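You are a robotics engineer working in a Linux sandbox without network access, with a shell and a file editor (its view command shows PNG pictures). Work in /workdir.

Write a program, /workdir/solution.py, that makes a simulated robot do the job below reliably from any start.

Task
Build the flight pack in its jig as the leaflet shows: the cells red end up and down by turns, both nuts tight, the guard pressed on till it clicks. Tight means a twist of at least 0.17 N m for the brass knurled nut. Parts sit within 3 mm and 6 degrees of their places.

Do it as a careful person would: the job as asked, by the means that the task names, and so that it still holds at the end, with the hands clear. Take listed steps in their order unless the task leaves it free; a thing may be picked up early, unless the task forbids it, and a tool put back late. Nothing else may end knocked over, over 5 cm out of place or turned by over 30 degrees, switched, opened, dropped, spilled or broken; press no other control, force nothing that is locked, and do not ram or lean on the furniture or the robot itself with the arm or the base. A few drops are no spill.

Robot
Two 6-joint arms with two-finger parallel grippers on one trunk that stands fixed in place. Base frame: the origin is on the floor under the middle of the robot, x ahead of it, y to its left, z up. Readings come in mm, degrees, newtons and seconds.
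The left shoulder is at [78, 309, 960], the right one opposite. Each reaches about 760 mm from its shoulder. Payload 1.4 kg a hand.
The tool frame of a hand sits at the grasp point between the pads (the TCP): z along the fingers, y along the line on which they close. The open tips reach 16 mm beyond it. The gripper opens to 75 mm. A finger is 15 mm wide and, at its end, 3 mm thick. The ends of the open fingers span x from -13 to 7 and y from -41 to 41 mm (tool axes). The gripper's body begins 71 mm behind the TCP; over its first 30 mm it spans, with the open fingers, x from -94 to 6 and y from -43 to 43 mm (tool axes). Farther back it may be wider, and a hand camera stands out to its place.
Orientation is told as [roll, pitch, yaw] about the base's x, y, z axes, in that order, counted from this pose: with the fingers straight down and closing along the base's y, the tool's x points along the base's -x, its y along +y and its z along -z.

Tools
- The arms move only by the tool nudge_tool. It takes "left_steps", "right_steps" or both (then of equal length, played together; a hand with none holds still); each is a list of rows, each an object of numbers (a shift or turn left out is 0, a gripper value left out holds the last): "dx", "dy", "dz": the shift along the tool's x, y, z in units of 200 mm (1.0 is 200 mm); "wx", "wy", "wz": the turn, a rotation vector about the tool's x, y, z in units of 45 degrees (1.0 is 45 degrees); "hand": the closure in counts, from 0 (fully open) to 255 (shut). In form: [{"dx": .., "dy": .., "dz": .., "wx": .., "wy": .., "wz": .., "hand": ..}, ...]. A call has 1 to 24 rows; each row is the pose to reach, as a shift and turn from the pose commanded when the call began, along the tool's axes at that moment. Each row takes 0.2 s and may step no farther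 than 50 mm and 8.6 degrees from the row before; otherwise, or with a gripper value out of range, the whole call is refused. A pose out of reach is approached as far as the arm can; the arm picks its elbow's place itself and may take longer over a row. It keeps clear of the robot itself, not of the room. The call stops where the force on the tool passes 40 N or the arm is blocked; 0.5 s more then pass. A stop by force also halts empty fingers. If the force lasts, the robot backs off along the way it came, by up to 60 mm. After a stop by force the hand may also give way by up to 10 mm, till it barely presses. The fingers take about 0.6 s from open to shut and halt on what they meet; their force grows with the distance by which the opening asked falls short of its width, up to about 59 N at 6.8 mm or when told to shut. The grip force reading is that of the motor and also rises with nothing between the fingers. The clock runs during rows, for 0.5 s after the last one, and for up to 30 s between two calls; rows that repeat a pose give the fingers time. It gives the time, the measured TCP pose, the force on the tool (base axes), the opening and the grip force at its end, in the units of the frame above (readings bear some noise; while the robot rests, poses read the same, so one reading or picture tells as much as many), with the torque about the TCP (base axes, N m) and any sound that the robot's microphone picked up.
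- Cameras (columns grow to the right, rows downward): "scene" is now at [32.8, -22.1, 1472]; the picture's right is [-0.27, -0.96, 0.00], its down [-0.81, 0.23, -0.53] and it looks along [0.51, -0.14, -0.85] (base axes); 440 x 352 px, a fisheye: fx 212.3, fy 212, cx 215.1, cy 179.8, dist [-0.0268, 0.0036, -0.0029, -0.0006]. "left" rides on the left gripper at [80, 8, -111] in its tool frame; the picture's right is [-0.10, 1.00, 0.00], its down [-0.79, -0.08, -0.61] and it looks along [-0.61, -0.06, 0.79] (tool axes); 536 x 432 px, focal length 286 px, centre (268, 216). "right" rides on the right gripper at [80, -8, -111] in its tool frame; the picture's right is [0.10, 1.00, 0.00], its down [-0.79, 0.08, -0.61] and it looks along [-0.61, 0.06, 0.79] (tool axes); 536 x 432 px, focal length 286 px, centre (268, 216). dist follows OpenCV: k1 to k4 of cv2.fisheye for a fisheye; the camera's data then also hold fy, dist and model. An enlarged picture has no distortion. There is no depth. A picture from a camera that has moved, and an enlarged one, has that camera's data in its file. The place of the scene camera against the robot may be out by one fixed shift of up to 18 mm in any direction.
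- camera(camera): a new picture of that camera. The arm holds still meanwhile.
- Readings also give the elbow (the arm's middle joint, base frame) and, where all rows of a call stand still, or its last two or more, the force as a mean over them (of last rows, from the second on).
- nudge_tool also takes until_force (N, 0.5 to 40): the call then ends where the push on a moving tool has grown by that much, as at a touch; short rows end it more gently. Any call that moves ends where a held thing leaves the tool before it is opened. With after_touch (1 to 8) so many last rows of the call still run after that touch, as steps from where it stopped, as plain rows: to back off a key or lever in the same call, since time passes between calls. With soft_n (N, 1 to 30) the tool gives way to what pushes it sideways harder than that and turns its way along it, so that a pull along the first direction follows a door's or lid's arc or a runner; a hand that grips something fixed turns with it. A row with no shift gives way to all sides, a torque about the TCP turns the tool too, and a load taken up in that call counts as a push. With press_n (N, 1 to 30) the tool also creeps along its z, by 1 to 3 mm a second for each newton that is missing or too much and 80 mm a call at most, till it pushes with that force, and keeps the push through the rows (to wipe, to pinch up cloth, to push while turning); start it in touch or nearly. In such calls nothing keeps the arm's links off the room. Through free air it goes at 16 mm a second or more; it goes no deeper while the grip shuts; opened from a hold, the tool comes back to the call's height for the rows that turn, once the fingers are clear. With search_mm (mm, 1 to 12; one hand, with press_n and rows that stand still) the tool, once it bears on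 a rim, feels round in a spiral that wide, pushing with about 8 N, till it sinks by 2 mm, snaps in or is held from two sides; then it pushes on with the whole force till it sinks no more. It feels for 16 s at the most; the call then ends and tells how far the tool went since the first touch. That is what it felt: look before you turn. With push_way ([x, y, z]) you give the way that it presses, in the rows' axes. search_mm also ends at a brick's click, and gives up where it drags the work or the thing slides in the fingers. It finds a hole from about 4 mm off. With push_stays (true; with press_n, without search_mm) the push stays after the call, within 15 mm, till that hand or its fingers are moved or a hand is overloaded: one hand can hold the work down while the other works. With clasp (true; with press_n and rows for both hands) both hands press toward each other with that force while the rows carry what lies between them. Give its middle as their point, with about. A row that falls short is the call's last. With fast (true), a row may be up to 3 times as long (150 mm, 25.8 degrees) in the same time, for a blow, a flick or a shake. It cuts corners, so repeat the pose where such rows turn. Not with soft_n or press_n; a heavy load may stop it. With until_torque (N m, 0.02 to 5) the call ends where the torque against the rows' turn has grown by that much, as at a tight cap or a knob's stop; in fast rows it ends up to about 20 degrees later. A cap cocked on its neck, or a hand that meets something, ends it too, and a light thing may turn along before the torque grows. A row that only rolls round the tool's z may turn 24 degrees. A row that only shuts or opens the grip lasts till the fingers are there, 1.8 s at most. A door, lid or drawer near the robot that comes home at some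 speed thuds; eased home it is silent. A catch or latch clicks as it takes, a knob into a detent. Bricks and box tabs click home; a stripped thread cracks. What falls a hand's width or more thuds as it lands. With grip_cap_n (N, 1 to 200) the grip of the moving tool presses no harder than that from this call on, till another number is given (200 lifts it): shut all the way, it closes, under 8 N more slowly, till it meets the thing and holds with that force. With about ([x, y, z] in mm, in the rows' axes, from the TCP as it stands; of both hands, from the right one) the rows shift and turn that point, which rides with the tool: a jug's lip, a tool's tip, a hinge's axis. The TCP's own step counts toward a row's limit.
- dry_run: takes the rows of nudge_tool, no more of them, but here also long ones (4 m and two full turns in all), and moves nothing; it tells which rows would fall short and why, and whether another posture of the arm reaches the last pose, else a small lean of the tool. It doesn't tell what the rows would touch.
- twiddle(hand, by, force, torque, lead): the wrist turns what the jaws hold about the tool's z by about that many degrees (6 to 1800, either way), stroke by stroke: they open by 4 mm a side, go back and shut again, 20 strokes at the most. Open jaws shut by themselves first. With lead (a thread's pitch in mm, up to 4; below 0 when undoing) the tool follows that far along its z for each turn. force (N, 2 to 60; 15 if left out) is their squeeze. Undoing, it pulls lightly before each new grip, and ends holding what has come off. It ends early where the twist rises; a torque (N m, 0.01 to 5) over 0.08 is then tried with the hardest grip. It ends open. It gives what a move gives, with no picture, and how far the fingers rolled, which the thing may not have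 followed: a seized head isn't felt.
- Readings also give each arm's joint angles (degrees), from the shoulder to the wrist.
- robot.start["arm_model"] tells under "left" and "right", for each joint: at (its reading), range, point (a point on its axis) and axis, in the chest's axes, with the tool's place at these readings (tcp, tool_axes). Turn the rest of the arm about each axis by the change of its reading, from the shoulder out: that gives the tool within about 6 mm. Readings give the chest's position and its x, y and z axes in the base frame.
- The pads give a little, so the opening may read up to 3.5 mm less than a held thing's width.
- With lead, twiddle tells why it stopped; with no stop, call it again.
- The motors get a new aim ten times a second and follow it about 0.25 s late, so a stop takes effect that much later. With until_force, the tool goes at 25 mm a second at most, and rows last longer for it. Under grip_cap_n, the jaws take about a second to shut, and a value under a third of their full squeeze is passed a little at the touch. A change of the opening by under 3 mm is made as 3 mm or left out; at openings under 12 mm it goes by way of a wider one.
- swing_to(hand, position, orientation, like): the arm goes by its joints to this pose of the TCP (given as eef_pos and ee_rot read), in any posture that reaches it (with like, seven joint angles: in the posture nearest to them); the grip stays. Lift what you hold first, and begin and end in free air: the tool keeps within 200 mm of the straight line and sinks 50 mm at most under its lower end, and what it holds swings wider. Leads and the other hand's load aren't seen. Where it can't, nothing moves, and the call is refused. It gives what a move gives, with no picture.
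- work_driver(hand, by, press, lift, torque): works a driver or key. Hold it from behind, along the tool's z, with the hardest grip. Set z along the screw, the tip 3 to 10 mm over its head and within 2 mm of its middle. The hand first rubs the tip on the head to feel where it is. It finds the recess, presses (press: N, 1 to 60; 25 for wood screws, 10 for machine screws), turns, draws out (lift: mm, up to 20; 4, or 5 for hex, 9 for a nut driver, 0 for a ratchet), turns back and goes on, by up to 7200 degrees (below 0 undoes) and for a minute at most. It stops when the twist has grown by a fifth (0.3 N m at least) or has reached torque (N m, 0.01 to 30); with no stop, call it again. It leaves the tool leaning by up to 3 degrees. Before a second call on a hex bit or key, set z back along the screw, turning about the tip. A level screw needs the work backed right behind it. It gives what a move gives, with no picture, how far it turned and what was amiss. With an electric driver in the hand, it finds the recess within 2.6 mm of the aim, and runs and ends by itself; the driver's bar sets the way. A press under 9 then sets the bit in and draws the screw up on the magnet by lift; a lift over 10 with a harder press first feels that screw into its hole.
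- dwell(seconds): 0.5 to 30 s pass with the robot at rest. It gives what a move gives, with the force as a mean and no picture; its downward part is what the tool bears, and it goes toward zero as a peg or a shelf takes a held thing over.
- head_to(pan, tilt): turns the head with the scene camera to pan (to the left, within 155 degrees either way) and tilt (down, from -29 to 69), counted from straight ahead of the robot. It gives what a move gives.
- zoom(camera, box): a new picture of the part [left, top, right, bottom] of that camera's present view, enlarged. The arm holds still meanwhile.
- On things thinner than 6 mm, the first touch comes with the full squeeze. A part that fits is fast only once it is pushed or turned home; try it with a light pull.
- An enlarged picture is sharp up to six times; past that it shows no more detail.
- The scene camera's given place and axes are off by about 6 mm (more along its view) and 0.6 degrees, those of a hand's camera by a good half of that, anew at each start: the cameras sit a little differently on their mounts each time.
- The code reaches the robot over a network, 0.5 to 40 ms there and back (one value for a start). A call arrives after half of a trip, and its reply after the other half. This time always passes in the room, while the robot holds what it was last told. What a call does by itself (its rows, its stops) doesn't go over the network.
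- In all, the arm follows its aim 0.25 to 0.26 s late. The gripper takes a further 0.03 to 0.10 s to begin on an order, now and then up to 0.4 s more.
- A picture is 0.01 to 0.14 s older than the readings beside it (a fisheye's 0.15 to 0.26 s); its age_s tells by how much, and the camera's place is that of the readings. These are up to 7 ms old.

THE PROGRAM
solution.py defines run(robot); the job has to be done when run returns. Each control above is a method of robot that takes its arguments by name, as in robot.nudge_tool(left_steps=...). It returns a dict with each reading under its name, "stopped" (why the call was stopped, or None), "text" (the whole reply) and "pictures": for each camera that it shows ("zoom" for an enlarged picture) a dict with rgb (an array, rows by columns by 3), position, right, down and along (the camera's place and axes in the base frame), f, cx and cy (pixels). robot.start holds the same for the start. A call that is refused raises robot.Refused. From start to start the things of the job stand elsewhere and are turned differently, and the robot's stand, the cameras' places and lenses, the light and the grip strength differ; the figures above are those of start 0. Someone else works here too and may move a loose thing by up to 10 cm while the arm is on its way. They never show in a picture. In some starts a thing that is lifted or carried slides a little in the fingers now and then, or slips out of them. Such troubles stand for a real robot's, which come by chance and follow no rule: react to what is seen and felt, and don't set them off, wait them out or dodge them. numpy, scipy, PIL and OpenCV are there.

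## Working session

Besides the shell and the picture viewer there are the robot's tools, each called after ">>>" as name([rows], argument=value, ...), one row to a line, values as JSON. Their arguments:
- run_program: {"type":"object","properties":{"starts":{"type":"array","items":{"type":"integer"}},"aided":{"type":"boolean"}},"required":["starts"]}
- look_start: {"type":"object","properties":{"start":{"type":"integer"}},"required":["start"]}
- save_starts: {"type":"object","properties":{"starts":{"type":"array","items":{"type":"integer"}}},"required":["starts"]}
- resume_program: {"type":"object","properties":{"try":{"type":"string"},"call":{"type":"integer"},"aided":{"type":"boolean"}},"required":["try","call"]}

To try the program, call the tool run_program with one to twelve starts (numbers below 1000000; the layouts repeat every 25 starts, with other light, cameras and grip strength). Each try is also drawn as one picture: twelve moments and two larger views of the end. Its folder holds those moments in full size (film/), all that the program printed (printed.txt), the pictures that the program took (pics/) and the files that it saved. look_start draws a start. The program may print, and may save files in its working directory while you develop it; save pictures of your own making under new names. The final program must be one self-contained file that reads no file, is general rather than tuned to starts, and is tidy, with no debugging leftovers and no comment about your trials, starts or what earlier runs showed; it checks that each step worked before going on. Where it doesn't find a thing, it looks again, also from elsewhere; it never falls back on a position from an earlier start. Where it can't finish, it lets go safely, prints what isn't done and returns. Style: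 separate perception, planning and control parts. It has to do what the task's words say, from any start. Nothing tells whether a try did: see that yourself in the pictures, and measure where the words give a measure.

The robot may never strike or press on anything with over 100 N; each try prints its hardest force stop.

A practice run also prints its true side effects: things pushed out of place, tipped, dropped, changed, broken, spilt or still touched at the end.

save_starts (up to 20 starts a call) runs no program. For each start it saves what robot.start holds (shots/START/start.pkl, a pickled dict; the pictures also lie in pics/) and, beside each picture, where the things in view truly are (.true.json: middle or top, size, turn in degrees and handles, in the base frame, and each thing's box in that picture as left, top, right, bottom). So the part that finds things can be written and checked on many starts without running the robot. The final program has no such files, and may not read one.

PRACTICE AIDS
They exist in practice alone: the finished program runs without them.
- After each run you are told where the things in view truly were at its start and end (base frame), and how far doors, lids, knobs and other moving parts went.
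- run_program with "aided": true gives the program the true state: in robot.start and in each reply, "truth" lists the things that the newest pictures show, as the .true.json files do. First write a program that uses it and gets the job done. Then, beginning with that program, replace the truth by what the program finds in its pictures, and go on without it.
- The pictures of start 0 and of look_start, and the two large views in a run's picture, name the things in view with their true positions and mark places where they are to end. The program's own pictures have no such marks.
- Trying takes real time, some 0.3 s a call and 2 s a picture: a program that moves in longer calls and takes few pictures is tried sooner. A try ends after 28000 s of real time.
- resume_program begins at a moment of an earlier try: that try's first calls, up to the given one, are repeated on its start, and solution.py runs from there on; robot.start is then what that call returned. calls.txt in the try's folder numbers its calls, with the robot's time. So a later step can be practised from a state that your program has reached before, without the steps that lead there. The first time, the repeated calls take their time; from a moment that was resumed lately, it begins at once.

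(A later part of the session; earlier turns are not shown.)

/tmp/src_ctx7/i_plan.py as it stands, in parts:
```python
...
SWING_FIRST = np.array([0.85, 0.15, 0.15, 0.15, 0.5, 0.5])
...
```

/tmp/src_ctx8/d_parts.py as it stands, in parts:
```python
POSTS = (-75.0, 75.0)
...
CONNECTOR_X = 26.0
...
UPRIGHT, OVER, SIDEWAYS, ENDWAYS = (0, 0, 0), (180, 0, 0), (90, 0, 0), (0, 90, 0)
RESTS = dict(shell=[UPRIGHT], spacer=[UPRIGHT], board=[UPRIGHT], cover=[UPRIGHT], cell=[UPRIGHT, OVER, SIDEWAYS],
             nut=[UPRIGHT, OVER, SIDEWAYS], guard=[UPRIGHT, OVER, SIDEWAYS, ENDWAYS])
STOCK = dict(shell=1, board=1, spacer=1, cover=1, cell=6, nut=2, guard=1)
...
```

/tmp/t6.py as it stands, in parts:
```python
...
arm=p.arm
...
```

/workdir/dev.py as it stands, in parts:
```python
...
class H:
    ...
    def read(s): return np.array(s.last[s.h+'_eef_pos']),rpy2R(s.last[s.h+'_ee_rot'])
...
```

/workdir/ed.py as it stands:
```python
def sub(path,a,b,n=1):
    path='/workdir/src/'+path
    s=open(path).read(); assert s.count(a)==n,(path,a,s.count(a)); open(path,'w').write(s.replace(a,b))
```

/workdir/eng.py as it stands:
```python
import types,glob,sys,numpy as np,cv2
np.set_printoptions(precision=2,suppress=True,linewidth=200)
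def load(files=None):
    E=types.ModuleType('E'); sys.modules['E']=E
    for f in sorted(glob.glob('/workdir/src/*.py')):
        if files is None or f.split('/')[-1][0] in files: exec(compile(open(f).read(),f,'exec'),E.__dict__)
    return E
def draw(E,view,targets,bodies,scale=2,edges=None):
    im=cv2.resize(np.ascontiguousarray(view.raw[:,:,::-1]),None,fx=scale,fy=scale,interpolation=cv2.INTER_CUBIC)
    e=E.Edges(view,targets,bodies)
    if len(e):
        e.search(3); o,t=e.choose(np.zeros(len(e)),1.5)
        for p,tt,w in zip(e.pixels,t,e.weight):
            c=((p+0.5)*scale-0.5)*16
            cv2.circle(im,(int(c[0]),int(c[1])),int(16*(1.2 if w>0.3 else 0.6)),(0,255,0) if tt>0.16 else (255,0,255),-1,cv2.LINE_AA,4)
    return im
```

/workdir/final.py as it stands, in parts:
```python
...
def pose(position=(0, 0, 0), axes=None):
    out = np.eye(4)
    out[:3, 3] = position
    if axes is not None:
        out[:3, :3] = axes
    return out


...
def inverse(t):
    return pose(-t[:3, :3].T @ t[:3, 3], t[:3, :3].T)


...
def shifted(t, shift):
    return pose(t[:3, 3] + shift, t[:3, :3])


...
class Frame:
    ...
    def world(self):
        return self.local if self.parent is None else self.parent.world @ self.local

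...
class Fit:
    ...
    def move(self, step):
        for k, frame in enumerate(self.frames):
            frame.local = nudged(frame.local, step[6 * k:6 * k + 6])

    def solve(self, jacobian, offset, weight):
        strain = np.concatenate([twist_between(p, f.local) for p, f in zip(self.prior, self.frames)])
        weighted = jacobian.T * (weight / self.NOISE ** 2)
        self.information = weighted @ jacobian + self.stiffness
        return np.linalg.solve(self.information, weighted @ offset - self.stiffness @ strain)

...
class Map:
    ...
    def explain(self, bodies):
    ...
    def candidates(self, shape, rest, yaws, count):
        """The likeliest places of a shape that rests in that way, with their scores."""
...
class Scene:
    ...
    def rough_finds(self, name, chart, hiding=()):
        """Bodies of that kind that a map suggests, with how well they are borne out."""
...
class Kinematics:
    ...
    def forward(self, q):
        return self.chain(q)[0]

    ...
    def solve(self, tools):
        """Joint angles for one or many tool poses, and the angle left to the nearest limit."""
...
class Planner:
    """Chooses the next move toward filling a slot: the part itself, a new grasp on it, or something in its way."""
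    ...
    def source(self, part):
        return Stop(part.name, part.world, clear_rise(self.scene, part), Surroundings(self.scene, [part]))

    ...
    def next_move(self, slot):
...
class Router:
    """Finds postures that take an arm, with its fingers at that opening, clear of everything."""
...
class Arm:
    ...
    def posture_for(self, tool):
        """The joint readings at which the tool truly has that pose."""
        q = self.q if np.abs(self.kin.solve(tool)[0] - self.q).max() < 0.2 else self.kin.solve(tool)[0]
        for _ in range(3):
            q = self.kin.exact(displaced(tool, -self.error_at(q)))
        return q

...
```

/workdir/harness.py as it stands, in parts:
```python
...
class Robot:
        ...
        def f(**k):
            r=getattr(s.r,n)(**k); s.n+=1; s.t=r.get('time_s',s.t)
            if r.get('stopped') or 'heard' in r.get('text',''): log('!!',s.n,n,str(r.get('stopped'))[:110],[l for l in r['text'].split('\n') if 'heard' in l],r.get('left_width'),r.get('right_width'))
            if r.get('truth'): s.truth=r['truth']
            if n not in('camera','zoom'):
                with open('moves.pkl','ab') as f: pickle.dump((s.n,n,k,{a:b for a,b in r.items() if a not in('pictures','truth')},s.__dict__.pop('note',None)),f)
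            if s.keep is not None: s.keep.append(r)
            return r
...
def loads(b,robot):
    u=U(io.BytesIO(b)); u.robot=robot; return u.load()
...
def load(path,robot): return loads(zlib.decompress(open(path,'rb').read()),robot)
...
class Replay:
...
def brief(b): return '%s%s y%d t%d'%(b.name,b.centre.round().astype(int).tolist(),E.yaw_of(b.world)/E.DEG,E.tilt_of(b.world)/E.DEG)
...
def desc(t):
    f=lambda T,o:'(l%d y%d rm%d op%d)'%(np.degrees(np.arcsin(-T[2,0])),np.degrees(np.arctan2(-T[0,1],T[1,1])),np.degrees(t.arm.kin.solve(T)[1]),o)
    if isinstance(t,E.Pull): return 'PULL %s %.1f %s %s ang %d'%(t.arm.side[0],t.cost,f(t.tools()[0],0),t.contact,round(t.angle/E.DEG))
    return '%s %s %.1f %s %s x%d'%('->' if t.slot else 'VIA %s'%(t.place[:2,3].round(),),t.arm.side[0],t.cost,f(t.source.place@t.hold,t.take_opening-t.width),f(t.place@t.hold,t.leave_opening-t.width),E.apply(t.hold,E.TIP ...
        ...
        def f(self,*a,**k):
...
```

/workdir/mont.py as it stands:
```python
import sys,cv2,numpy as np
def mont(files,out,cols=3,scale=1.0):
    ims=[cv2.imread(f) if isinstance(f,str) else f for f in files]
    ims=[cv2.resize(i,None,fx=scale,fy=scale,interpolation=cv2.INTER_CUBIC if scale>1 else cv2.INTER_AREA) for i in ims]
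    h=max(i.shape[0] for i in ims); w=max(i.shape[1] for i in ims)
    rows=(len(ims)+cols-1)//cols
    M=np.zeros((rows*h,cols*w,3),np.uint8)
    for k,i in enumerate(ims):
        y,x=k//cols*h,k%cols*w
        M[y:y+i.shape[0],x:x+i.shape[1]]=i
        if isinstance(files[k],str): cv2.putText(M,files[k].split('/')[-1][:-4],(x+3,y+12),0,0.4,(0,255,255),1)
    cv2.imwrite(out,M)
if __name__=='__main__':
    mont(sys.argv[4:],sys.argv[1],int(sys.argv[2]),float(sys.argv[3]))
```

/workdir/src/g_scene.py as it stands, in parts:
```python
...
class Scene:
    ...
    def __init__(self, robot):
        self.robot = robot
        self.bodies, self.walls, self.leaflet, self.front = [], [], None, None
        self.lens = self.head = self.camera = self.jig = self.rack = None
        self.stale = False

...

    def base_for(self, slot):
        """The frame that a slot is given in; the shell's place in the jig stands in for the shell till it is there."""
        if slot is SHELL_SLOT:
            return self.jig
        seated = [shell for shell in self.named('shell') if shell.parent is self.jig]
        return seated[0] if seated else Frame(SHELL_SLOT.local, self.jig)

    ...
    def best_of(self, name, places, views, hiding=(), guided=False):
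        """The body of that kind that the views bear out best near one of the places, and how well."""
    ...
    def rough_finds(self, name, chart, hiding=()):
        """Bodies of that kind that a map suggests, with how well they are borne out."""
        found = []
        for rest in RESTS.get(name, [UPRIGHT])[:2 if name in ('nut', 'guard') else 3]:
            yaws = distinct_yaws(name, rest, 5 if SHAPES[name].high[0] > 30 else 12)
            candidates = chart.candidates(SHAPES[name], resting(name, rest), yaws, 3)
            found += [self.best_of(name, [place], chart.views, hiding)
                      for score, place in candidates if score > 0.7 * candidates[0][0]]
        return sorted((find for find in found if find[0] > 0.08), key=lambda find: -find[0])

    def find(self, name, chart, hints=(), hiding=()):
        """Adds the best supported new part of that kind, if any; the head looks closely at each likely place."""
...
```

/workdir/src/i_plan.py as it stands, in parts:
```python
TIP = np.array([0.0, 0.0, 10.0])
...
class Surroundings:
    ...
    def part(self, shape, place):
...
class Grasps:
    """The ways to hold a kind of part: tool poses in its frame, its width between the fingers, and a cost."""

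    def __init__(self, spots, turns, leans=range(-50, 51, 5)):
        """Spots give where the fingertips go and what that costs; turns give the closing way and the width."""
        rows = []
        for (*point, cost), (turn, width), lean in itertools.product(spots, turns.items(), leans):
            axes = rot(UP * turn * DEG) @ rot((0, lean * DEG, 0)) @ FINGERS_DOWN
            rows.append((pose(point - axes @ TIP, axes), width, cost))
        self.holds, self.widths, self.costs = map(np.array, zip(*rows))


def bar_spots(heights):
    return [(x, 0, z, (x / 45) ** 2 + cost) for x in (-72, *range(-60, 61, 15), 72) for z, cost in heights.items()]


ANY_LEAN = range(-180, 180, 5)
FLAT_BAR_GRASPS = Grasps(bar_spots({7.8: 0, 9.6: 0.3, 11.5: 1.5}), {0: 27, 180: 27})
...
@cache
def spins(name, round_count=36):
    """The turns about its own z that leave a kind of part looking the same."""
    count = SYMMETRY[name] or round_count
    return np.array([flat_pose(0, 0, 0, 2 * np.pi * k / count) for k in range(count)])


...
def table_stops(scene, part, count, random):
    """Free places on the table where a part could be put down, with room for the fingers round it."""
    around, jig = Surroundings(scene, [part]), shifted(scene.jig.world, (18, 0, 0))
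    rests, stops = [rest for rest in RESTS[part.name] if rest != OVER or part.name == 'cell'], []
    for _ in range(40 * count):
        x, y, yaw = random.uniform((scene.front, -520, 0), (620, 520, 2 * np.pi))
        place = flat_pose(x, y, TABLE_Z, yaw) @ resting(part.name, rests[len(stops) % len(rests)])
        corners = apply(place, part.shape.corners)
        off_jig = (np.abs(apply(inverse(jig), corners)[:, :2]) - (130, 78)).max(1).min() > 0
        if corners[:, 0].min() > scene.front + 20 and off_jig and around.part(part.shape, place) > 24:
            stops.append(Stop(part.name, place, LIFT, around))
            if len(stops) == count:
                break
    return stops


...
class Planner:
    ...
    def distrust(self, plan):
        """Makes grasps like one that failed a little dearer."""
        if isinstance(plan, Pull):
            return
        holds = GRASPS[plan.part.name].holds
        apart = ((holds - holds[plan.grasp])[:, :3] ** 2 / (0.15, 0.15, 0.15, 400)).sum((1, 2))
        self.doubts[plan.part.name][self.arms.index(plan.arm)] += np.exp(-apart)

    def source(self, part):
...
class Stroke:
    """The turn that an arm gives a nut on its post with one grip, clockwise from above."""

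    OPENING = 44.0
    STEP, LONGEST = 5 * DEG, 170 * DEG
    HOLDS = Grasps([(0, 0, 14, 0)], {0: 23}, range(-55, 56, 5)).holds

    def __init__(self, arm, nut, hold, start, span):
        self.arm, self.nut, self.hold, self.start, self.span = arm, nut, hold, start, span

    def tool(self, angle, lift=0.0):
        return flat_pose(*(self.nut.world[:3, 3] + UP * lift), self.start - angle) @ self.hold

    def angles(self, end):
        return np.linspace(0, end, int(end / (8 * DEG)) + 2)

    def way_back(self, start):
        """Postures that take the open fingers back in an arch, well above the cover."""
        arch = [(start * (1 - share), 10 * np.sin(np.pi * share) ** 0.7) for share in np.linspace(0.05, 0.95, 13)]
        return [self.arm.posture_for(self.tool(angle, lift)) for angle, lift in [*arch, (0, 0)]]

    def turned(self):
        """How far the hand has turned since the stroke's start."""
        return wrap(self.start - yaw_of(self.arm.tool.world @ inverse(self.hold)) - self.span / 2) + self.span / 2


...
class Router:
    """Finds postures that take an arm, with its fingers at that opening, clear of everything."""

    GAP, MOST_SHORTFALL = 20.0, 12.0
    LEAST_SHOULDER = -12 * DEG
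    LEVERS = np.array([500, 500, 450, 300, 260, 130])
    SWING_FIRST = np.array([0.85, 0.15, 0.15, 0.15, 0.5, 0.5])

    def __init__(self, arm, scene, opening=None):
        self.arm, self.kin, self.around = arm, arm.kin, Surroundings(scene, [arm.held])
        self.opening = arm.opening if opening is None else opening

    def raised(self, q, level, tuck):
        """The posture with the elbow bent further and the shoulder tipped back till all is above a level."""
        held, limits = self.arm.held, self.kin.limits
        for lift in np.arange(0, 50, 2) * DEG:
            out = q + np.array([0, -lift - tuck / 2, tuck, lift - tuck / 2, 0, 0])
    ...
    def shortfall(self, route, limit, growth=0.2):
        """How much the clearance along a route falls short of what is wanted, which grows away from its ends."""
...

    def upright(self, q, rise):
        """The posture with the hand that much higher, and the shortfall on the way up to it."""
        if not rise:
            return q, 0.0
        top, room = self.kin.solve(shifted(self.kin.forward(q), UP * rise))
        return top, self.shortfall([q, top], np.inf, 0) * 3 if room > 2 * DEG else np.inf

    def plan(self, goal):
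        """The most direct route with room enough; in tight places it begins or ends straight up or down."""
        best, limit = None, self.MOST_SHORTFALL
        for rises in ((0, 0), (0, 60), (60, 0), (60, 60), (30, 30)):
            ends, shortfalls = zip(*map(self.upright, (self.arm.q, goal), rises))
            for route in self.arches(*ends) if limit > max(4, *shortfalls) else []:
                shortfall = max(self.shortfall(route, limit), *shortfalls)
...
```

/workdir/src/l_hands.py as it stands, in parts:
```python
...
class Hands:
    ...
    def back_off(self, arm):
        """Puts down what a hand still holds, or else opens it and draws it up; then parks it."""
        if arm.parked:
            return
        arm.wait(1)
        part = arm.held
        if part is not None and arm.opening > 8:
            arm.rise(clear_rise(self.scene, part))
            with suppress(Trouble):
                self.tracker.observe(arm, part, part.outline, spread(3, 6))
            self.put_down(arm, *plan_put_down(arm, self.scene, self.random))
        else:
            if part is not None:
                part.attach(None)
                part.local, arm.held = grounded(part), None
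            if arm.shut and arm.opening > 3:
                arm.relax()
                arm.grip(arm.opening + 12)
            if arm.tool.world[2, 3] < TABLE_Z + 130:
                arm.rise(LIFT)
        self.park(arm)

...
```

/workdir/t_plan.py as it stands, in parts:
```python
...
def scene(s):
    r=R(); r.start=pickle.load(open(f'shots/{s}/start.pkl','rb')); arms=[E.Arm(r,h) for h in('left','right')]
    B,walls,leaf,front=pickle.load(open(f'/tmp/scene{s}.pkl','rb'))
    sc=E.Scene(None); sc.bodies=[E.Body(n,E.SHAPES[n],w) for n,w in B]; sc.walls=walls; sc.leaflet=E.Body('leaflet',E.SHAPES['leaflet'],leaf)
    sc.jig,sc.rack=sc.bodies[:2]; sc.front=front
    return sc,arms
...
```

```bash
cd /workdir; cp -r src /tmp/src_ctx9; cat ed.py; cat src/f_find.py; cat t_route.py; cat t_scene.py
```

```text
def sub(path,a,b,n=1):
    path='/workdir/src/'+path
    s=open(path).read(); assert s.count(a)==n,(path,a,s.count(a)); open(path,'w').write(s.replace(a,b))
SORTED_MATERIALS = ('table', 'black', 'grey', 'wood', 'red', 'orange', 'green', 'yellow', 'blue', 'teal', 'brass')
LOOKALIKES = dict(brass=('wood', 'gold', 'copper', 'yellow', 'orange'), red=('orange',), blue=('grey',),
                  green=('teal',), teal=('green',), black=('grey',))


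def image_grid(view, stride):
    columns, rows = (np.arange(0, size, stride) + (stride - 1) / 2 for size in view.size // stride * stride)
    return np.stack(np.meshgrid(columns, rows), -1)


class Map:
    """Where each material shows in some views, as seen from above; what known bodies explain is left out."""

    CELL = 2.0

    def __init__(self, views):
        self.views = views
        self.xy = np.stack(np.meshgrid(np.arange(280, 790, self.CELL), np.arange(-620, 620, self.CELL),
                                       indexing='ij'), -1)
        palette = tone(np.array([COLOURS[name][0] for name in SORTED_MATERIALS], np.float32))
        self.chances, self.layers = [], {}
        for view in views:
            chance = likeness(tone(view.sample(image_grid(view, 2)))[:, :, None], palette) ** 2
            self.chances.append(chance / (chance.sum(-1, keepdims=True) + 0.003))

    def explain(self, bodies):
        self.layers = {}
        for view, chance in zip(self.views, self.chances):
            rays = view.rays(image_grid(view, 2)).reshape(-1, 3)
            _, material, _, _, owner = cast(bodies, view.camera.world[:3, 3], rays)
            material = np.where(owner >= 0, material, -1).reshape(chance.shape[:2])
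            for k, name in enumerate(SORTED_MATERIALS):
                explained = np.isin(material, [MATERIALS.index(m) for m in (name, 'robot', *LOOKALIKES.get(name, ()))])
                chance[..., k] *= cv2.dilate(explained.astype(np.uint8), np.ones((3, 3))) == 0

    def brightness(self, points):
        light = np.full(points.shape[:2], np.nan)
        for view in self.views:
            pixels = view.project(points)
            light = np.where(view.inside(pixels, 0), tone(view.sample(pixels))[..., 0], light)
        return light

    def front_edge(self, start):
        """The x at which the table's bright top ends, from a start on it toward the robot."""
        x, y = np.arange(-60, -300, -3.0), np.arange(-300, 301, 6.0)
        light = self.brightness(start + np.array(box_points(x, y, [0])).reshape(len(x), -1, 3))
        light = np.percentile(np.nan_to_num(light), 80, axis=1)
        return start[0] + x[np.argmax(np.r_[light[:-1] < np.median(light[:20]) - 0.2, True])]

    def dark_line(self, start, way, across, length, turns, slides):
        """The nearest marked dark line on the table from a start; it runs square to the way, give or take the turns."""
        along, lines = np.arange(-length / 2, length / 2, 6.0), []
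        for turn, slide in itertools.product(turns, slides):
            axes = rot(UP * (way + turn))
            points = start + np.array(box_points(across, along + slide, [0])) @ axes.T
            light = self.brightness(points.reshape(len(across), -1, 3))
            dip = np.nan_to_num(np.clip(np.minimum(light[:-8], light[8:]) - light[4:-4], -0.05, 0.15)).mean(1)
            lines += [(d, a, pose(start + axes @ (a, slide, 0), axes)) for d, a in zip(dip, across[4:-4])]
        strongest = max(line[0] for line in lines)
        nearest = min(a for d, a, _ in lines if d >= 0.6 * strongest)
        return max((line for line in lines if line[1] <= nearest + 8), key=lambda line: line[0])[2]

    def layer(self, name, height):
        if (name, height) not in self.layers:
            points = np.dstack([self.xy, np.full(self.xy.shape[:2], TABLE_Z + height)])
            out = np.zeros(self.xy.shape[:2], np.float32)
            for view, chance in zip(self.views, self.chances):
                pixels = view.project(points)
                plane = np.ascontiguousarray(chance[..., SORTED_MATERIALS.index(name)])
                out = np.maximum(out, view.sample((pixels - 0.5) / 2, plane) * view.inside(pixels, 0))
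            self.layers[name, height] = out
        return self.layers[name, height]

    def stencils(self, shape, rest):
        """Weights for each material and height of a shape seen from above, with a margin that counts against it."""
        half = int(np.linalg.norm(apply(rest, shape.corners)[:, :2], axis=1).max() / self.CELL) + 5
        line = np.arange(-half, half + 1) * self.CELL
        spots = np.stack(np.meshgrid(line, line, [0.0], indexing='ij'), -1).reshape(-1, 3)
        eye, back = UP * 5000, inverse(rest)
        depth, material, _, _ = shape.cast(apply(back, eye), unit(spots - eye) @ back[:3, :3].T + 1e-9)
        hit = np.isfinite(depth).reshape(len(line), -1)
        height = np.round((5000 - np.minimum(depth, 5000)) / 5).reshape(hit.shape) * 5
        masks = {}
        for name in SORTED_MATERIALS:
            mine = hit & (material.reshape(hit.shape) == MATERIALS.index(name))
            for z in np.unique(height[mine]):
                if (mine & (height == z)).sum() >= min(10, hit.sum() / 4):
                    masks[name, z] = (mine & (height == z)).astype(np.float32)
        if shape is SHAPES['cell'] and abs(rest[2, 2]) > 0.5:
            for name, z in (('teal', 8), ('teal', 26), ('teal', 44), ('red', 58)):
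                masks[name, round(apply(rest, UP * z)[2])] = hit.astype(np.float32)
        total = sum(np.sqrt(mask.sum()) for mask in masks.values())
        out = {key: mask / np.sqrt(mask.sum()) / total for key, mask in masks.items()}
        main = max(masks, key=lambda key: masks[key].sum())
        margin = (cv2.dilate(masks[main], np.ones((7, 7))) > 0) & (cv2.dilate(masks[main], np.ones((3, 3))) == 0)
        margin &= ~hit | (material.reshape(hit.shape) != MATERIALS.index(main[0]))
        out[main] = out[main] - 0.6 * margin / max(margin.sum(), 1)
        return out

    def candidates(self, shape, rest, yaws, count):
        """The likeliest places of a shape that rests in that way, with their scores."""
        stencils = self.stencils(shape, rest)
        best, best_yaw = np.full(self.xy.shape[:2], -1.0), np.zeros(self.xy.shape[:2])
        for yaw in yaws:
            score = 0
            for key, stencil in stencils.items():
                middle = (len(stencil) - 1) / 2
                turn = cv2.getRotationMatrix2D((middle, middle), yaw / DEG, 1)
                turned = cv2.warpAffine(stencil.astype(np.float32), turn, stencil.shape)
                score = score + cv2.filter2D(self.layer(*key), -1, turned, borderType=cv2.BORDER_CONSTANT)
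            best_yaw[score > best] = yaw
            best = np.maximum(best, score)
        found = []
        for _ in range(count):
            at = np.unravel_index(best.argmax(), best.shape)
            if best[at] < 0.08:
                break
            found.append((best[at], flat_pose(*self.xy[at], TABLE_Z, best_yaw[at]) @ rest))
            best[np.linalg.norm(self.xy - self.xy[at], axis=-1) < 14] = -1
        return found


def agreement(body, views, bodies):
    """How well the colours inside a body's outline match it, from 0 to 1; each material has a say."""
    match, materials = [], []
    for view in views:
        corners = view.project(body.outline)
        low, high = np.maximum(corners.min(0), 0), np.minimum(corners.max(0), view.size - 1)
        if (high - low).min() > 3:
            stride = max(1.0, np.sqrt(np.prod(high - low) / 5000))
            grid = np.stack(np.meshgrid(*(np.arange(a, b, stride) for a, b in zip(low, high))), -1)
            _, material, _, level, owner = cast(bodies, view.camera.world[:3, 3], view.rays(grid).reshape(-1, 3))
            expected = PALETTE[material, 1 - level]
            mine = owner == bodies.index(body)
            match.append(likeness(tone(view.sample(grid)).reshape(-1, 3), tone(expected))[mine])
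            materials.append(material[mine])
    if not sum(map(len, match)):
        return 0.0
    match, materials = np.concatenate(match), np.concatenate(materials)
    return float(np.average(match, weights=np.bincount(materials)[materials] ** -0.5))


import sys,time,numpy as np
from t_plan import *
for s in map(int,sys.argv[1:]):
    t0=time.time(); sc,arms=scene(s); print('start',s,sc.jig.world[:2,3].round()); stats=[]
    for a in arms: a.q=a.park_posture; a.parked=True
    def go(arm,goal,what,opening=None):
        t=time.time(); R=E.Router(arm,sc,opening)
        try:
            r=R.plan(goal); full=[arm.q,*r]; sh=R.shortfall(r[:-1],99)
            stats.append((E.row_marks(full)[-1],len(r),sh,time.time()-t,min(q[1] for q in full)/E.DEG))
            if sh>3: print('     tight',what,round(sh))
        except E.Trouble as e: print('     NO ROUTE',what,(arm.q/E.DEG).round(),(goal/E.DEG).round())
        arm.q=goal; arm.tool.local=arm.kin.forward(goal); arm.parked=goal is arm.park_posture
    def each(t):
        arm=t.arm
        for o in arms:
            if o is not arm and not o.parked: go(o,o.park_posture,'park')
        if isinstance(t,E.Pull):
            go(arm,arm.kin.exact(E.shifted(t.tools()[0],E.UP*30)),'pull',0); arm.opening=0; arm.q=arm.kin.exact(E.shifted(t.tools()[-1],E.UP*30)); return
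        go(arm,arm.kin.exact(E.shifted(t.part.world@t.hold,E.UP*t.source.rise)),'to '+t.part.name,t.take_opening)
        old=t.part.local; t.part.parent=arm.tool; t.part.local=E.inverse(t.hold); arm.held=t.part; arm.opening=t.width
        go(arm,arm.kin.exact(E.shifted(t.place@t.hold,E.UP*t.target.rise)),'with '+t.part.name)
        t.part.parent=None; t.part.local=old; arm.held=None; arm.opening=t.leave_opening
        arm.q=arm.kin.exact(E.shifted(t.place@t.hold,E.UP*30))
    legs=play(sc,arms,E.SLOTS,False,each); out=[]
    for nut in sc.named('nut'):
        if nut.parent is None: continue
        st=E.plan_stroke(arms,nut,E.Surroundings(sc,[nut]))
        out.append((st.arm.side,round(st.span/E.DEG),round(np.degrees(np.arccos(-st.hold[2,2])))))
    S=np.array(stats); print('   legs',legs,'flights %d rows %d, plan %.0fs, min j2 %d'%(len(S),S[:,0].sum(),S[:,3].sum(),S[:,4].min()),'strokes',out,'%.0fs'%(time.time()-t0))
import eng,pickle,numpy as np,cv2,glob,json,time,sys
from mont import mont
from ortho import ortho
from t_dbg import E,mk
def truth(s):
    th={}
    for f in glob.glob(f'shots/{s}/pics/*.true.json'):
        for t in json.load(open(f))['things']: th[(t['name'],tuple(t['centre']))]=t
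    if s>=10:
        for t in pickle.load(open(f'runs/034_start{s}/truth.pkl','rb')): th[(t['name'],tuple(t['centre']))]=t
    return list(th.values())
NM=dict(cell='lithium cell',shell='cell shell',spacer='orange spacer frame',board='green contact board',cover='blue pack cover',nut='brass knurled nut',guard='red connector guard')
ims=[];ST={}
for s in map(int,sys.argv[1:]):
    sc,views=mk(s)
    t0=time.time(); sc.survey(0,58); T=truth(s)
    pickle.dump(([(b.name,b.world) for b in sc.bodies],sc.walls,sc.leaflet.world,sc.front),open(f'/tmp/scene{s}.pkl','wb'))
    rows=[]
    for b in sc.bodies:
        c=[t for t in T if t['name']==NM.get(b.name)]
        if c:
            t=min(c,key=lambda t:np.linalg.norm(t['centre']-b.centre))
            rows.append((b.name,b.centre-t['centre'],E.wrap(E.yaw_of(b.world)-t['yaw']*E.DEG,2*np.pi/(E.SYMMETRY[b.name] or 1e9))/E.DEG,E.tilt_of(b.world)/E.DEG-t['tilt']))
    m=np.median([r[1] for r in rows],0)
    print(s,'%.1fs'%(time.time()-t0),len(sc.bodies),'front %.0f'%(sc.front-sc.jig.world[0,3]),'off',m,[(r[0],(r[1]-m).round(1).tolist(),round(r[2]),round(r[3])) for r in rows if np.abs(r[1]-m).max()>2.5 or abs(r[2])>2 or abs(r[3])>2])
```

```bash
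cd /workdir; python3 - <<'E'
from ed import sub
sub('i_plan.py','''    def upright(self, q, rise):
        """The posture with the hand that much higher, and the shortfall on the way up to it."""
        if not rise:
            return q, 0.0
        top, room = self.kin.solve(shifted(self.kin.forward(q), UP * rise))
        return top, self.shortfall([q, top], np.inf, 0) * 3 if room > 2 * DEG else np.inf

    def plan(self, goal):
        """The most direct route with room enough; in tight places it begins or ends straight up or down."""
        best, limit = None, self.MOST_SHORTFALL
        for rises in ((0, 0), (0, 60), (60, 0), (60, 60), (30, 30)):
            ends, shortfalls = zip(*map(self.upright, (self.arm.q, goal), rises))
            for route''','''    def exits(self, q):
        """A posture itself and those that straight moves lead to, each with the shortfall on the way."""
        found = [(q, 0.0)]
        for shift in self.EXITS:
            out, room = self.kin.solve(shifted(self.kin.forward(q), shift))
            found += [(out, 3 * self.shortfall([q, out], np.inf, 0))] if room > 2 * DEG else []
        return found

    def plan(self, goal):
        """The most direct route with room enough; in tight places it begins or ends with a straight move."""
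        best, limit = None, self.MOST_SHORTFALL
        for pair in itertools.product(self.exits(self.arm.q), self.exits(goal)):
            ends, shortfalls = zip(*pair)
            for route''')
sub('i_plan.py','''    SWING_FIRST = np.array([0.85, 0.15, 0.15, 0.15, 0.5, 0.5])
''','''    SWING_FIRST = np.array([0.85, 0.15, 0.15, 0.15, 0.5, 0.5])
    EXITS = [(0, 0, 60), (0, 0, 30), (-50, 0, 20)]
''')
sub('i_plan.py','''        """Makes grasps like one that failed a little dearer."""''','''        """Makes grasps like one that failed dearer, and more so each time."""''')
sub('i_plan.py','''        self.doubts[plan.part.name][self.arms.index(plan.arm)] += np.exp(-apart)
''','''        doubts = self.doubts[plan.part.name][self.arms.index(plan.arm)]
        doubts += np.exp(-apart) * min(1 + doubts[plan.grasp], 4)
''')
sub('i_plan.py','''    def __init__(self, spots, turns, leans=range(-50, 51, 5)):
        """Spots give where the fingertips go and what that costs; turns give the closing way and the width."""
        rows = []
        for (*point, cost), (turn, width), lean in itertools.product(spots, turns.items(), leans):
            axes = rot(UP * turn * DEG) @ rot((0, lean * DEG, 0)) @ FINGERS_DOWN
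            rows.append((pose(point - axes @ TIP, axes), width, cost))
        self.holds''','''    def __init__(self, *groups):
        """A group gives the spots where the fingertips go with their costs, the width for each way of closing, and
        the leans."""
        rows = []
        for spots, turns, leans in groups:
            for (*point, cost), (turn, width), lean in itertools.product(spots, turns.items(), leans):
                axes = rot(UP * turn * DEG) @ rot((0, lean * DEG, 0)) @ FINGERS_DOWN
                rows.append((pose(point - axes @ TIP, axes), width, cost))
        self.holds''')
s=open('src/i_plan.py').read(); a=s.index('ANY_LEAN = '); b=s.index('@cache\ndef spins')
s=s[:a]+'''SOME_LEAN, ANY_LEAN = range(-50, 51, 5), range(-180, 180, 5)
FLAT_BAR_GRASPS = Grasps((bar_spots({7.8: 0, 9.6: 0.3, 11.5: 1.5}), {0: 27, 180: 27}, SOME_LEAN))
GRASPS = dict(
    shell=Grasps((bar_spots({18.5: 0, 21: 0.3})[2:-2], {0: 27, 180: 27}, SOME_LEAN),
                 ([(x, 0, 42, 12) for x in POSTS], {90: 8.9, 270: 8.9}, range(-60, 61, 10))),
    spacer=FLAT_BAR_GRASPS, cover=FLAT_BAR_GRASPS,
    board=Grasps(([(CONNECTOR_X, 0, 12.6, 0)], {0: 13.2, 90: 21, 180: 13.2, 270: 21}, SOME_LEAN)),
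    cell=Grasps(([(0, 0, 53, 0), (0, 0, 12, 0), (0, 0, 58, 0.5), (0, 0, 7, 0.5)], {0: 18}, ANY_LEAN)),
    nut=Grasps(([(0, 0, 9.5, 0), (0, 0, 11, 0.2)], {0: 22.6}, ANY_LEAN)),
    guard=Grasps(([(0, 0, 9, 0), (0, 0, 11, 0.2)], {0: 13.2, 90: 20.8, 180: 13.2, 270: 20.8}, ANY_LEAN)))
STOP_RESTS = dict(RESTS, shell=[UPRIGHT], nut=[UPRIGHT, SIDEWAYS], guard=[UPRIGHT, SIDEWAYS, ENDWAYS])


'''+s[b:]
open('src/i_plan.py','w').write(s)
sub('i_plan.py','Grasps([(0, 0, 14, 0)], {0: 23}, range(-55, 56, 5)).holds','Grasps(([(0, 0, 14, 0)], {0: 23}, range(-55, 56, 5))).holds')
sub('i_plan.py',"rests, stops = [rest for rest in RESTS[part.name] if rest != OVER or part.name == 'cell'], []","rests, stops = STOP_RESTS[part.name], []")
sub('d_parts.py','''RESTS = dict(shell=[UPRIGHT], spacer=[UPRIGHT], board=[UPRIGHT], cover=[UPRIGHT], cell=[UPRIGHT, OVER, SIDEWAYS],
             nut=[UPRIGHT, OVER, SIDEWAYS], guard=[UPRIGHT, OVER, SIDEWAYS, ENDWAYS])''','''RESTS = dict(shell=[UPRIGHT, SIDEWAYS, (-90, 0, 0)], spacer=[UPRIGHT], board=[UPRIGHT], cover=[UPRIGHT],
             cell=[UPRIGHT, OVER, SIDEWAYS], nut=[UPRIGHT, OVER, SIDEWAYS], guard=[UPRIGHT, OVER, SIDEWAYS, ENDWAYS])''')
sub('g_scene.py','''            found += [self.best_of(name, [place], chart.views, hiding)
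                      for score, place in candidates if score > 0.7 * candidates[0][0]]
        return''','''            found += [self.best_of(name, [place], chart.views, hiding)
                      for score, place in candidates if score > 0.7 * candidates[0][0] and self.is_on_table(place)]
            if name == 'shell' and any(quality > self.SURE for quality, _ in found):
                break
        return''')
sub('g_scene.py','''    def base_for(self, slot):''','''    def is_on_table(self, place):
        return not self.walls or (place[0, 3] > self.front - 10
                                  and all((inverse(wall) @ place)[0, 3] < 10 for wall in self.walls))

    def base_for(self, slot):''')
sub('l_hands.py',"if part is not None and arm.opening > 8:","if part is not None and arm.opening > 5:")
E
python3 /tmp/t6.py 2>&1 | head -3; cat t_plan.py | head -50; (python3 t_route.py 0 1 2 3 4 5 6 7 8 9 > /tmp/r1.txt 2>&1 &); python3 t_route.py 10 11 12 13 14 15 16 17 18 19 > /tmp/r2.txt 2>&1; cat /tmp/r1.txt /tmp/r2.txt
```

```text
-> r 8.5 (l40 y59 rm1 op7) (l39 y0 rm35 op18) x25
walls [(array([ 588.0, -549.0,  740.0]), -45), (array([589.0, 396.0, 740.0]), 45)] base shift [ 6.7 -3.4  1.6]
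[ -7.9  73.2  35.6  52.7  52.2 -59.9] [ 14.8  52.8  61.6  61.4  73.3 106.2] lim [[-148.0  -88.0    2.0  -88.0    2.0 -118.0]
import pickle,numpy as np,time,sys
from harness import E,desc
class R: pass
def scene(s):
    r=R(); r.start=pickle.load(open(f'shots/{s}/start.pkl','rb')); arms=[E.Arm(r,h) for h in('left','right')]
    B,walls,leaf,front=pickle.load(open(f'/tmp/scene{s}.pkl','rb'))
    sc=E.Scene(None); sc.bodies=[E.Body(n,E.SHAPES[n],w) for n,w in B]; sc.walls=walls; sc.leaflet=E.Body('leaflet',E.SHAPES['leaflet'],leaf)
    sc.jig,sc.rack=sc.bodies[:2]; sc.front=front
    return sc,arms
def play(sc,arms,slots,verbose=False,each=None):
    P=E.Planner(sc,arms); legs=0
    for slot in slots:
        for leg in range(6):
            t0=time.time()
            try: t=P.next_move(slot)
            except E.Trouble as e: print('   FAIL',e,'%.0fs'%(time.time()-t0),[(b.centre.round(),round(E.yaw_of(b.world)/E.DEG)) for b in sc.loose(slot.name)]); break
            b=t.part; legs+=1
            if verbose or not t.slot or t.cost>7: print('  ',b.name,b.centre[:2].round(),round(E.yaw_of(b.world)/E.DEG),desc(t),'%.1fs'%(time.time()-t0))
            if each: each(t)
            b.local=t.places()[-1] if isinstance(t,E.Pull) else t.place
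            if t.slot: b.attach(sc.base_for(slot)); break
    return legs
if __name__=='__main__':
  for s in map(int,[a for a in sys.argv[1:] if a!='v']):
    t0=time.time(); sc,arms=scene(s); print('start',s,sc.jig.world[:2,3].round()); legs=play(sc,arms,E.SLOTS,'v' in sys.argv)
    out=[]
    for nut in sc.named('nut'):
        if nut.parent is None: continue
        st=E.plan_stroke(arms,nut,E.Surroundings(sc,[nut]))
        out.append((st.arm.side,round(st.span/E.DEG),round(np.degrees(np.arccos(-st.hold[2,2])))))
    print('   legs',legs,'strokes',out,'%.0fs'%(time.time()-t0))
start 0 [ 562.0 -109.0]
   cell [566.0 179.0] 91 VIA [460.0   3.0] l 8.9 (l20 y-9 rm18 op18) (l19 y-75 rm21 op18) x0 4.7s
   cell [567.0 127.0] 91 VIA [451.0 -75.0] l 8.2 (l25 y-19 rm20 op18) (l24 y-41 rm19 op18) x0 2.1s
   cover [ 654.0 -378.0] 93 PULL r 15.1 (l40 y0 rm16 op0) [ 70.0 -13.5] ang 30 2.2s
   legs 16 flights 35 rows 690, plan 11s, min j2 -7 strokes [('right', 125, 45), ('right', 145, 25)] 23s
start 1 [529.0 -77.0]
   cell [538.0 158.0] 90 -> l 8.2 (l34 y29 rm29 op18) (l34 y-70 rm14 op18) x0 0.5s
   cell [482.0 210.0] 90 -> r 7.9 (l44 y49 rm8 op18) (l45 y89 rm21 op18) x0 0.3s
   cell [538.0 210.0] 90 VIA [442.0   3.0] l 3.8 (l-5 y89 rm18 op18) (l-4 y64 rm19 op18) x0 2.2s
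   board [ 625.0 -295.0] -31 -> r 9.7 (l44 y59 rm6 op18) (l44 y0 rm38 op18) x26 0.8s
   guard [450.0 282.0] 101 -> l 8.3 (l45 y10 rm33 op17) (l44 y0 rm8 op17) x0 0.0s
   legs 14 flights 35 rows 734, plan 22s, min j2 -12 strokes [('right', 170, 10), ('left', 125, 40)] 28s
start 2 [554.0  34.0]
     tight park 4
   cell [563.0 269.0] 90 -> l 7.2 (l-30 y-110 rm18 op18) (l-29 y89 rm8 op18) x0 0.4s
   cell [563.0 321.0] 90 VIA [408.0 -21.0] l 6.5 (l-9 y109 rm17 op18) (l-9 y57 rm21 op18) x0 2.1s
   cover [ 620.0 -200.0] -86 PULL r 17.4 (l35 y4 rm17 op0) [52.0 13.5] ang 30 2.4s
   cover [ 596.0 -195.0] -116 VIA [445.0   6.0] r 8.4 (l30 y63 rm13 op18) (l29 y72 rm29 op18) x-14 1.5s
   legs 16 flights 34 rows 651, plan 13s, min j2 -12 strokes [('right', 125, 40), ('left', 135, 30)] 23s
start 3 [556.0 -45.0]
   cell [510.0 242.0] 90 -> l 7.9 (l-34 y-120 rm21 op18) (l-35 y89 rm5 op18) x0 0.5s
   cell [565.0 189.0] 90 VIA [403.0  94.0] l 8.8 (l-15 y99 rm15 op18) (l-15 y-129 rm32 op18) x0 2.5s
   cell [566.0 241.0] 90 VIA [401.0  73.0] l 5.6 (l19 y-10 rm21 op18) (l20 y-65 rm38 op18) x0 2.0s
   cover [ 671.0 -342.0] -90 PULL r 12.0 (l50 y2 rm19 op0) [-70.0  13.5] ang 45 2.1s
   cover [ 643.0 -353.0] -45 VIA [ 434.0 -157.0] r 8.2 (l30 y-45 rm14 op18) (l29 y104 rm22 op18) x-30 1.5s
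   guard [502.0 331.0] 55 -> l 7.5 (l44 y-34 rm45 op17) (l45 y0 rm10 op7) x0 0.0s
   legs 17 flights 40 rows 836, plan 15s, min j2 -7 strokes [('right', 140, 30), ('left', 125, 45)] 26s
start 4 [521.0 145.0]
     tight with cell 3
   board [ 625.0 -106.0] 97 VIA [387.0  81.0] r 8.6 (l30 y6 rm7 op18) (l29 y7 rm24 op18) x26 1.4s
   cover [ 556.0 -148.0] -109 VIA [406.0  72.0] r 4.9 (l14 y71 rm16 op12) (l14 y73 rm23 op18) x29 2.2s
   legs 15 flights 34 rows 718, plan 8s, min j2 -12 strokes [('left', 170, 5), ('left', 145, 25)] 15s
start 5 [534.0  -0.0]
   shell [434.0  50.0] 78 VIA [416.0  21.0] l 7.6 (l4 y-101 rm24 op18) (l4 y64 rm18 op18) x0 3.5s
   cell [546.0 287.0] 89 VIA [400.0  55.0] l 5.1 (l-4 y99 rm18 op18) (l-5 y-115 rm28 op18) x0 1.8s
   legs 15 flights 32 rows 725, plan 10s, min j2 -12 strokes [('right', 140, 30), ('left', 140, 30)] 18s
start 6 [521.0  -6.0]
     tight with cell 3
   cell [474.0 281.0] 90 -> l 9.0 (l39 y-9 rm45 op18) (l40 y-80 rm15 op18) x0 0.1s
   FAIL no cover was found 0s []
   legs 12 flights 29 rows 576, plan 8s, min j2 -12 strokes [('left', 145, 25), ('right', 150, 20)] 11s
start 7 [558.0  35.0]
   shell [447.0 -88.0] -125 -> r 7.5 (l40 y54 rm42 op18) (l40 y90 rm9 op18) x60 0.0s
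     tight to shell 4
     tight park 6
   cell [566.0 270.0] 90 -> l 7.6 (l-30 y-109 rm18 op18) (l-29 y90 rm8 op18) x0 0.4s
   cell [566.0 322.0] 90 VIA [446.0  31.0] l 7.1 (l-10 y110 rm16 op18) (l-9 y-135 rm22 op18) x0 2.0s
   board [ 562.0 -261.0] 35 VIA [ 421.0 -316.0] r 10.8 (l-14 y124 rm7 op18) (l-14 y4 rm22 op18) x25 1.8s
   cover [ 664.0 -289.0] -160 -> r 9.9 (l45 y20 rm33 op18) (l45 y90 rm9 op18) x59 1.3s
   guard [588.0 383.0] 15 VIA [445.0 443.0] l 8.3 (l20 y15 rm16 op18) (l19 y-47 rm36 op18) x0 0.9s
   legs 16 flights 37 rows 832, plan 13s, min j2 -12 strokes [('right', 125, 45), ('left', 140, 35)] 22s
start 8 [519.0 143.0]
   board [414.0  69.0] 147 VIA [376.0 373.0] l 4.8 (l5 y-32 rm32 op18) (l0 y-85 rm22 op18) x25 3.1s
   cover [ 628.0 -162.0] 23 VIA [375.0 101.0] r 5.5 (l30 y23 rm18 op18) (l29 y89 rm30 op18) x-15 2.1s
   legs 15 flights 32 rows 698, plan 8s, min j2 -12 strokes [('left', 140, 20), ('left', 170, 5)] 16s
start 9 [515.0  75.0]
   board [ 615.0 -190.0] -42 -> r 8.0 (l47 y47 rm26 op18) (l40 y0 rm19 op18) x26 0.0s
   cover [ 628.0 -164.0] -62 PULL r 11.4 (l39 y9 rm13 op0) [52.0 13.5] ang 45 2.6s
   legs 14 flights 29 rows 529, plan 8s, min j2 -7 strokes [('left', 125, 35), ('left', 170, 5)] 14s
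start 10 [554.0  24.0]
     tight park 4
   cell [565.0 259.0] 89 -> l 8.3 (l39 y59 rm23 op18) (l40 y-80 rm14 op18) x0 0.4s
   cell [566.0 311.0] 89 VIA [422.0  -7.0] l 6.3 (l-10 y109 rm16 op18) (l-10 y-144 rm22 op18) x0 2.4s
   cover [ 616.0 -324.0] 74 PULL r 11.4 (l50 y-28 rm31 op0) [-52.0 -13.5] ang 45 2.1s
   cover [ 588.0 -302.0] 29 VIA [ 444.0 -266.0] r 8.1 (l19 y28 rm20 op18) (l20 y80 rm38 op18) x-15 1.6s
   legs 16 flights 34 rows 745, plan 14s, min j2 -12 strokes [('left', 130, 30), ('right', 135, 45)] 23s
start 11 [485.0 101.0]
     tight with cell 3
   cover [ 611.0 -148.0] -57 PULL r 9.4 (l35 y22 rm20 op0) [-70.0  13.5] ang 30 3.1s
   cover [ 598.0 -163.0] -27 -> l 8.1 (l40 y-27 rm8 op18) (l39 y-90 rm29 op18) x-71 0.0s
   legs 14 flights 29 rows 570, plan 10s, min j2 -12 strokes [('left', 155, 15), ('left', 170, 0)] 16s
start 12 [526.0 -72.0]
   cell [536.0 163.0] 90 -> l 7.7 (l34 y-70 rm27 op18) (l34 y-70 rm15 op18) x0 0.5s
   cell [536.0 215.0] 90 VIA [425.0  31.0] l 5.5 (l-5 y-110 rm19 op18) (l-5 y54 rm23 op18) x0 2.6s
   cell [480.0 216.0] 90 -> r 7.2 (l50 y49 rm13 op18) (l50 y89 rm24 op18) x0 0.1s
   cover [ 581.0 -412.0] 15 VIA [ 399.0 -149.0] r 5.6 (l24 y14 rm23 op18) (l24 y94 rm40 op18) x-15 2.0s
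   guard [390.0 232.0] 102 -> l 7.5 (l44 y12 rm23 op17) (l44 y0 rm10 op17) x0 0.0s
   legs 15 flights 35 rows 706, plan 11s, min j2 -12 strokes [('left', 135, 45), ('right', 170, 10)] 18s
start 13 [559.0 -26.0]
   cell [510.0 261.0] 90 -> l 7.5 (l-34 y-99 rm21 op18) (l-35 y90 rm6 op18) x0 0.6s
   cell [566.0 209.0] 90 VIA [411.0  -6.0] l 10.3 (l-15 y100 rm16 op18) (l-14 y-141 rm23 op18) x0 4.6s
   cell [411.0  -6.0] -151 -> r 7.0 (l-34 y-71 rm23 op18) (l-34 y-89 rm11 op18) x0 0.3s
   cell [566.0 261.0] 90 VIA [405.0 -13.0] l 6.3 (l20 y10 rm21 op18) (l19 y-112 rm24 op18) x0 2.0s
   spacer [ 519.0 -263.0] 93 -> r 8.6 (l-19 y-86 rm15 op12) (l-19 y-89 rm11 op18) x-71 0.2s
   board [ 625.0 -283.0] 0 VIA [ 471.0 -353.0] r 9.6 (l32 y0 rm15 op18) (l29 y-73 rm36 op18) x26 1.2s
   cover [ 663.0 -309.0] 56 PULL r 18.4 (l45 y2 rm9 op0) [ 52.0 -13.5] ang 60 1.9s
   legs 17 flights 40 rows 806, plan 15s, min j2 -12 strokes [('left', 115, 35), ('right', 135, 35)] 28s
start 14 [558.0 -29.0]
   shell [ 440.0 -320.0] -67 VIA [ 408.0 -369.0] r 7.6 (l9 y-66 rm38 op18) (l10 y84 rm24 op18) x0 3.7s
   cell [510.0 259.0] 90 -> l 7.5 (l-35 y-100 rm21 op18) (l-34 y89 rm6 op18) x0 0.5s
   cell [566.0 259.0] 90 VIA [402.0 -32.0] l 10.0 (l20 y-10 rm21 op18) (l20 y-12 rm27 op18) x0 4.1s
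   cell [566.0 207.0] 90 VIA [473.0  -8.0] l 6.0 (l20 y-10 rm20 op18) (l20 y-36 rm20 op18) x0 2.0s
   board [ 621.0 -341.0] -27 VIA [ 474.0 -381.0] r 10.8 (l28 y-26 rm10 op18) (l34 y-14 rm44 op18) x25 1.2s
   cover [ 603.0 -271.0] -101 -> r 11.4 (l49 y79 rm6 op18) (l50 y89 rm10 op18) x-30 1.2s
   legs 17 flights 41 rows 820, plan 12s, min j2 -7 strokes [('left', 115, 35), ('right', 130, 30)] 27s
start 15 [551.0  45.0]
     tight park 4
   cell [557.0 333.0] 90 -> l 8.4 (l34 y-59 rm23 op18) (l35 y-69 rm13 op18) x0 0.1s
   board [ 502.0 -307.0] 47 VIA [ 469.0 -268.0] r 9.2 (l4 y46 rm17 op18) (l0 y-32 rm22 op18) x26 0.9s
   cover [ 669.0 -184.0] -39 PULL r 10.2 (l35 y16 rm15 op0) [-70.0  13.5] ang 30 1.8s
   cover [ 661.0 -203.0] -9 VIA [ 431.0 -157.0] r 10.1 (l30 y-8 rm14 op18) (l29 y104 rm22 op18) x-29 1.2s
   legs 16 flights 36 rows 634, plan 9s, min j2 -12 strokes [('right', 120, 40), ('left', 140, 25)] 15s
start 16 [489.0 114.0]
     tight with cell 3
   board [431.0 -39.0] -176 VIA [387.0  49.0] r 5.2 (l-3 y4 rm17 op18) (l0 y108 rm17 op18) x26 2.1s
   cover [ 595.0 -157.0] -33 -> l 7.3 (l40 y-33 rm12 op18) (l39 y-90 rm28 op18) x-71 0.0s
   legs 14 flights 30 rows 596, plan 8s, min j2 -12 strokes [('left', 170, 0), ('left', 170, 15)] 13s
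start 17 [499.0 100.0]
   board [490.0 -51.0] 89 VIA [355.0  53.0] r 7.2 (l15 y89 rm14 op18) (l15 y81 rm23 op18) x26 2.6s
   spacer [ 418.0 -136.0] 91 VIA [410.0 504.0] l 7.2 (l27 y-89 rm22 op18) (l30 y-29 rm42 op18) x60 4.7s
     tight with cell 3
   legs 15 flights 33 rows 752, plan 10s, min j2 -7 strokes [('left', 170, 0), ('left', 145, 25)] 20s
start 18 [556.0 -41.0]
   cell [509.0 247.0] 90 -> l 7.9 (l-34 y-120 rm21 op18) (l-34 y89 rm5 op18) x0 0.5s
   cell [565.0 194.0] 90 VIA [473.0  90.0] l 9.1 (l-15 y99 rm15 op18) (l-15 y-125 rm23 op18) x0 4.4s
   cell [565.0 246.0] 90 VIA [409.0 -60.0] l 5.7 (l19 y0 rm21 op18) (l20 y-12 rm21 op18) x0 1.9s
   cover [ 617.0 -263.0] -69 PULL r 15.1 (l34 y0 rm14 op0) [52.0 13.5] ang 45 2.1s
   cover [ 581.0 -262.0] -114 VIA [ 479.0 -263.0] r 9.2 (l30 y66 rm13 op18) (l29 y93 rm28 op18) x-44 1.8s
   guard [448.0 290.0] 64 -> l 7.3 (l45 y-25 rm35 op17) (l44 y0 rm11 op17) x0 0.0s
   legs 17 flights 40 rows 823, plan 12s, min j2 -12 strokes [('left', 125, 45), ('right', 135, 30)] 25s
start 19 [513.0   1.0]
   board [ 465.0 -117.0] 18 VIA [ 421.0 -385.0] r 6.4 (l1 y108 rm22 op18) (l0 y38 rm31 op18) x26 2.0s
   cell [520.0 237.0] 90 -> l 7.5 (l34 y70 rm24 op18) (l35 y-69 rm17 op18) x0 0.2s
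   cover [ 593.0 -279.0] 71 VIA [ 405.0 -125.0] r 9.1 (l20 y70 rm7 op18) (l19 y-64 rm23 op18) x0 1.7s
   legs 15 flights 35 rows 696, plan 8s, min j2 -7 strokes [('left', 155, 15), ('right', 150, 15)] 16s
```

```bash
cd /workdir; cat > /tmp/t7.py <<'E'
import sys; sys.path.insert(0,'/workdir')
from harness import *
import harness; harness.log=print
J=load('runs/042_start1/ck_0723.pkl',Replay([]))
J.planner=E.Planner(J.scene,J.hands.arms)
p=J.planner.next_move(E.SLOTS[8]); print(desc(p)); arm=p.arm
q=arm.posture_for(E.shifted(p.part.world@p.hold,E.UP*p.source.rise))
t=time.time(); R=E.Router(arm,J.scene,p.take_opening); r=R.plan(q); print(np.array(r)/E.DEG,R.shortfall(r[:-1],99),time.time()-t)
# shell on its side
blob,replies,truth=pickle.loads(zlib.decompress(open('runs/042_start8/stock0102.pkl','rb').read()))
sc,views,slot=loads(blob,Replay(replies))
print([(t['name'],t['centre'],t['yaw'],t['tilt']) for t in truth if 'shell' in t['name'] or 'jig' in t['name']])
sc.bodies=[b for b in sc.bodies if b.name!='shell']
chart=E.Map(views); chart.explain(sc.bodies)
t=time.time(); f=sc.rough_finds('shell',chart); print([(round(q,2),brief(b)) for q,b in f],time.time()-t, brief(sc.jig))
sh=f[0][1]; sc.bodies.append(sh)
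cv2.imwrite('/tmp/o.jpg',eng.draw(E,views[1],sc.bodies,sc.bodies,2))
J=load('runs/042_start8/ck_0119.pkl',Replay([]))
J.scene.bodies=[b for b in J.scene.bodies if b.name!='shell']+[sh]
P=E.Planner(J.scene,J.hands.arms); t=time.time(); p=P.next_move(E.SLOTS[0]); print(brief(p.part),desc(p),time.time()-t)
E
python3 /tmp/t7.py
```

```text
-> r 8.5 (l40 y59 rm1 op7) (l39 y0 rm35 op18) x25
[[ 14.8  52.8  61.6  61.4  73.3 106.2]
 [ 14.8  46.8  61.6  67.4  73.3 106.2]
 [ -8.6  44.7  67.1  50.3  52.0 -60.8]
 [ -8.6  54.7  67.1  40.3  52.0 -60.8]
 [ -7.9  73.2  35.6  52.7  52.2 -59.9]] 0.0 0.6598818302154541
[('cell shell', [520.0, -22.0, 757.0], -87.0, 90)]
[(np.float64(0.39), 'shell[516, -20, 754] y-88 t90'), (np.float64(0.22), 'shell[516, 1, 754] y91 t90'), (np.float64(0.22), 'shell[516, 1, 754] y91 t90')] 8.045944929122925 jig[520, 145, 747] y-89 t0
spacer[441, -107, 745] y102 t0 VIA [ 376.0 -125.0] r 4.5 (l0 y-77 rm19 op12) (l0 y100 rm38 op18) x0 9.479076147079468
```

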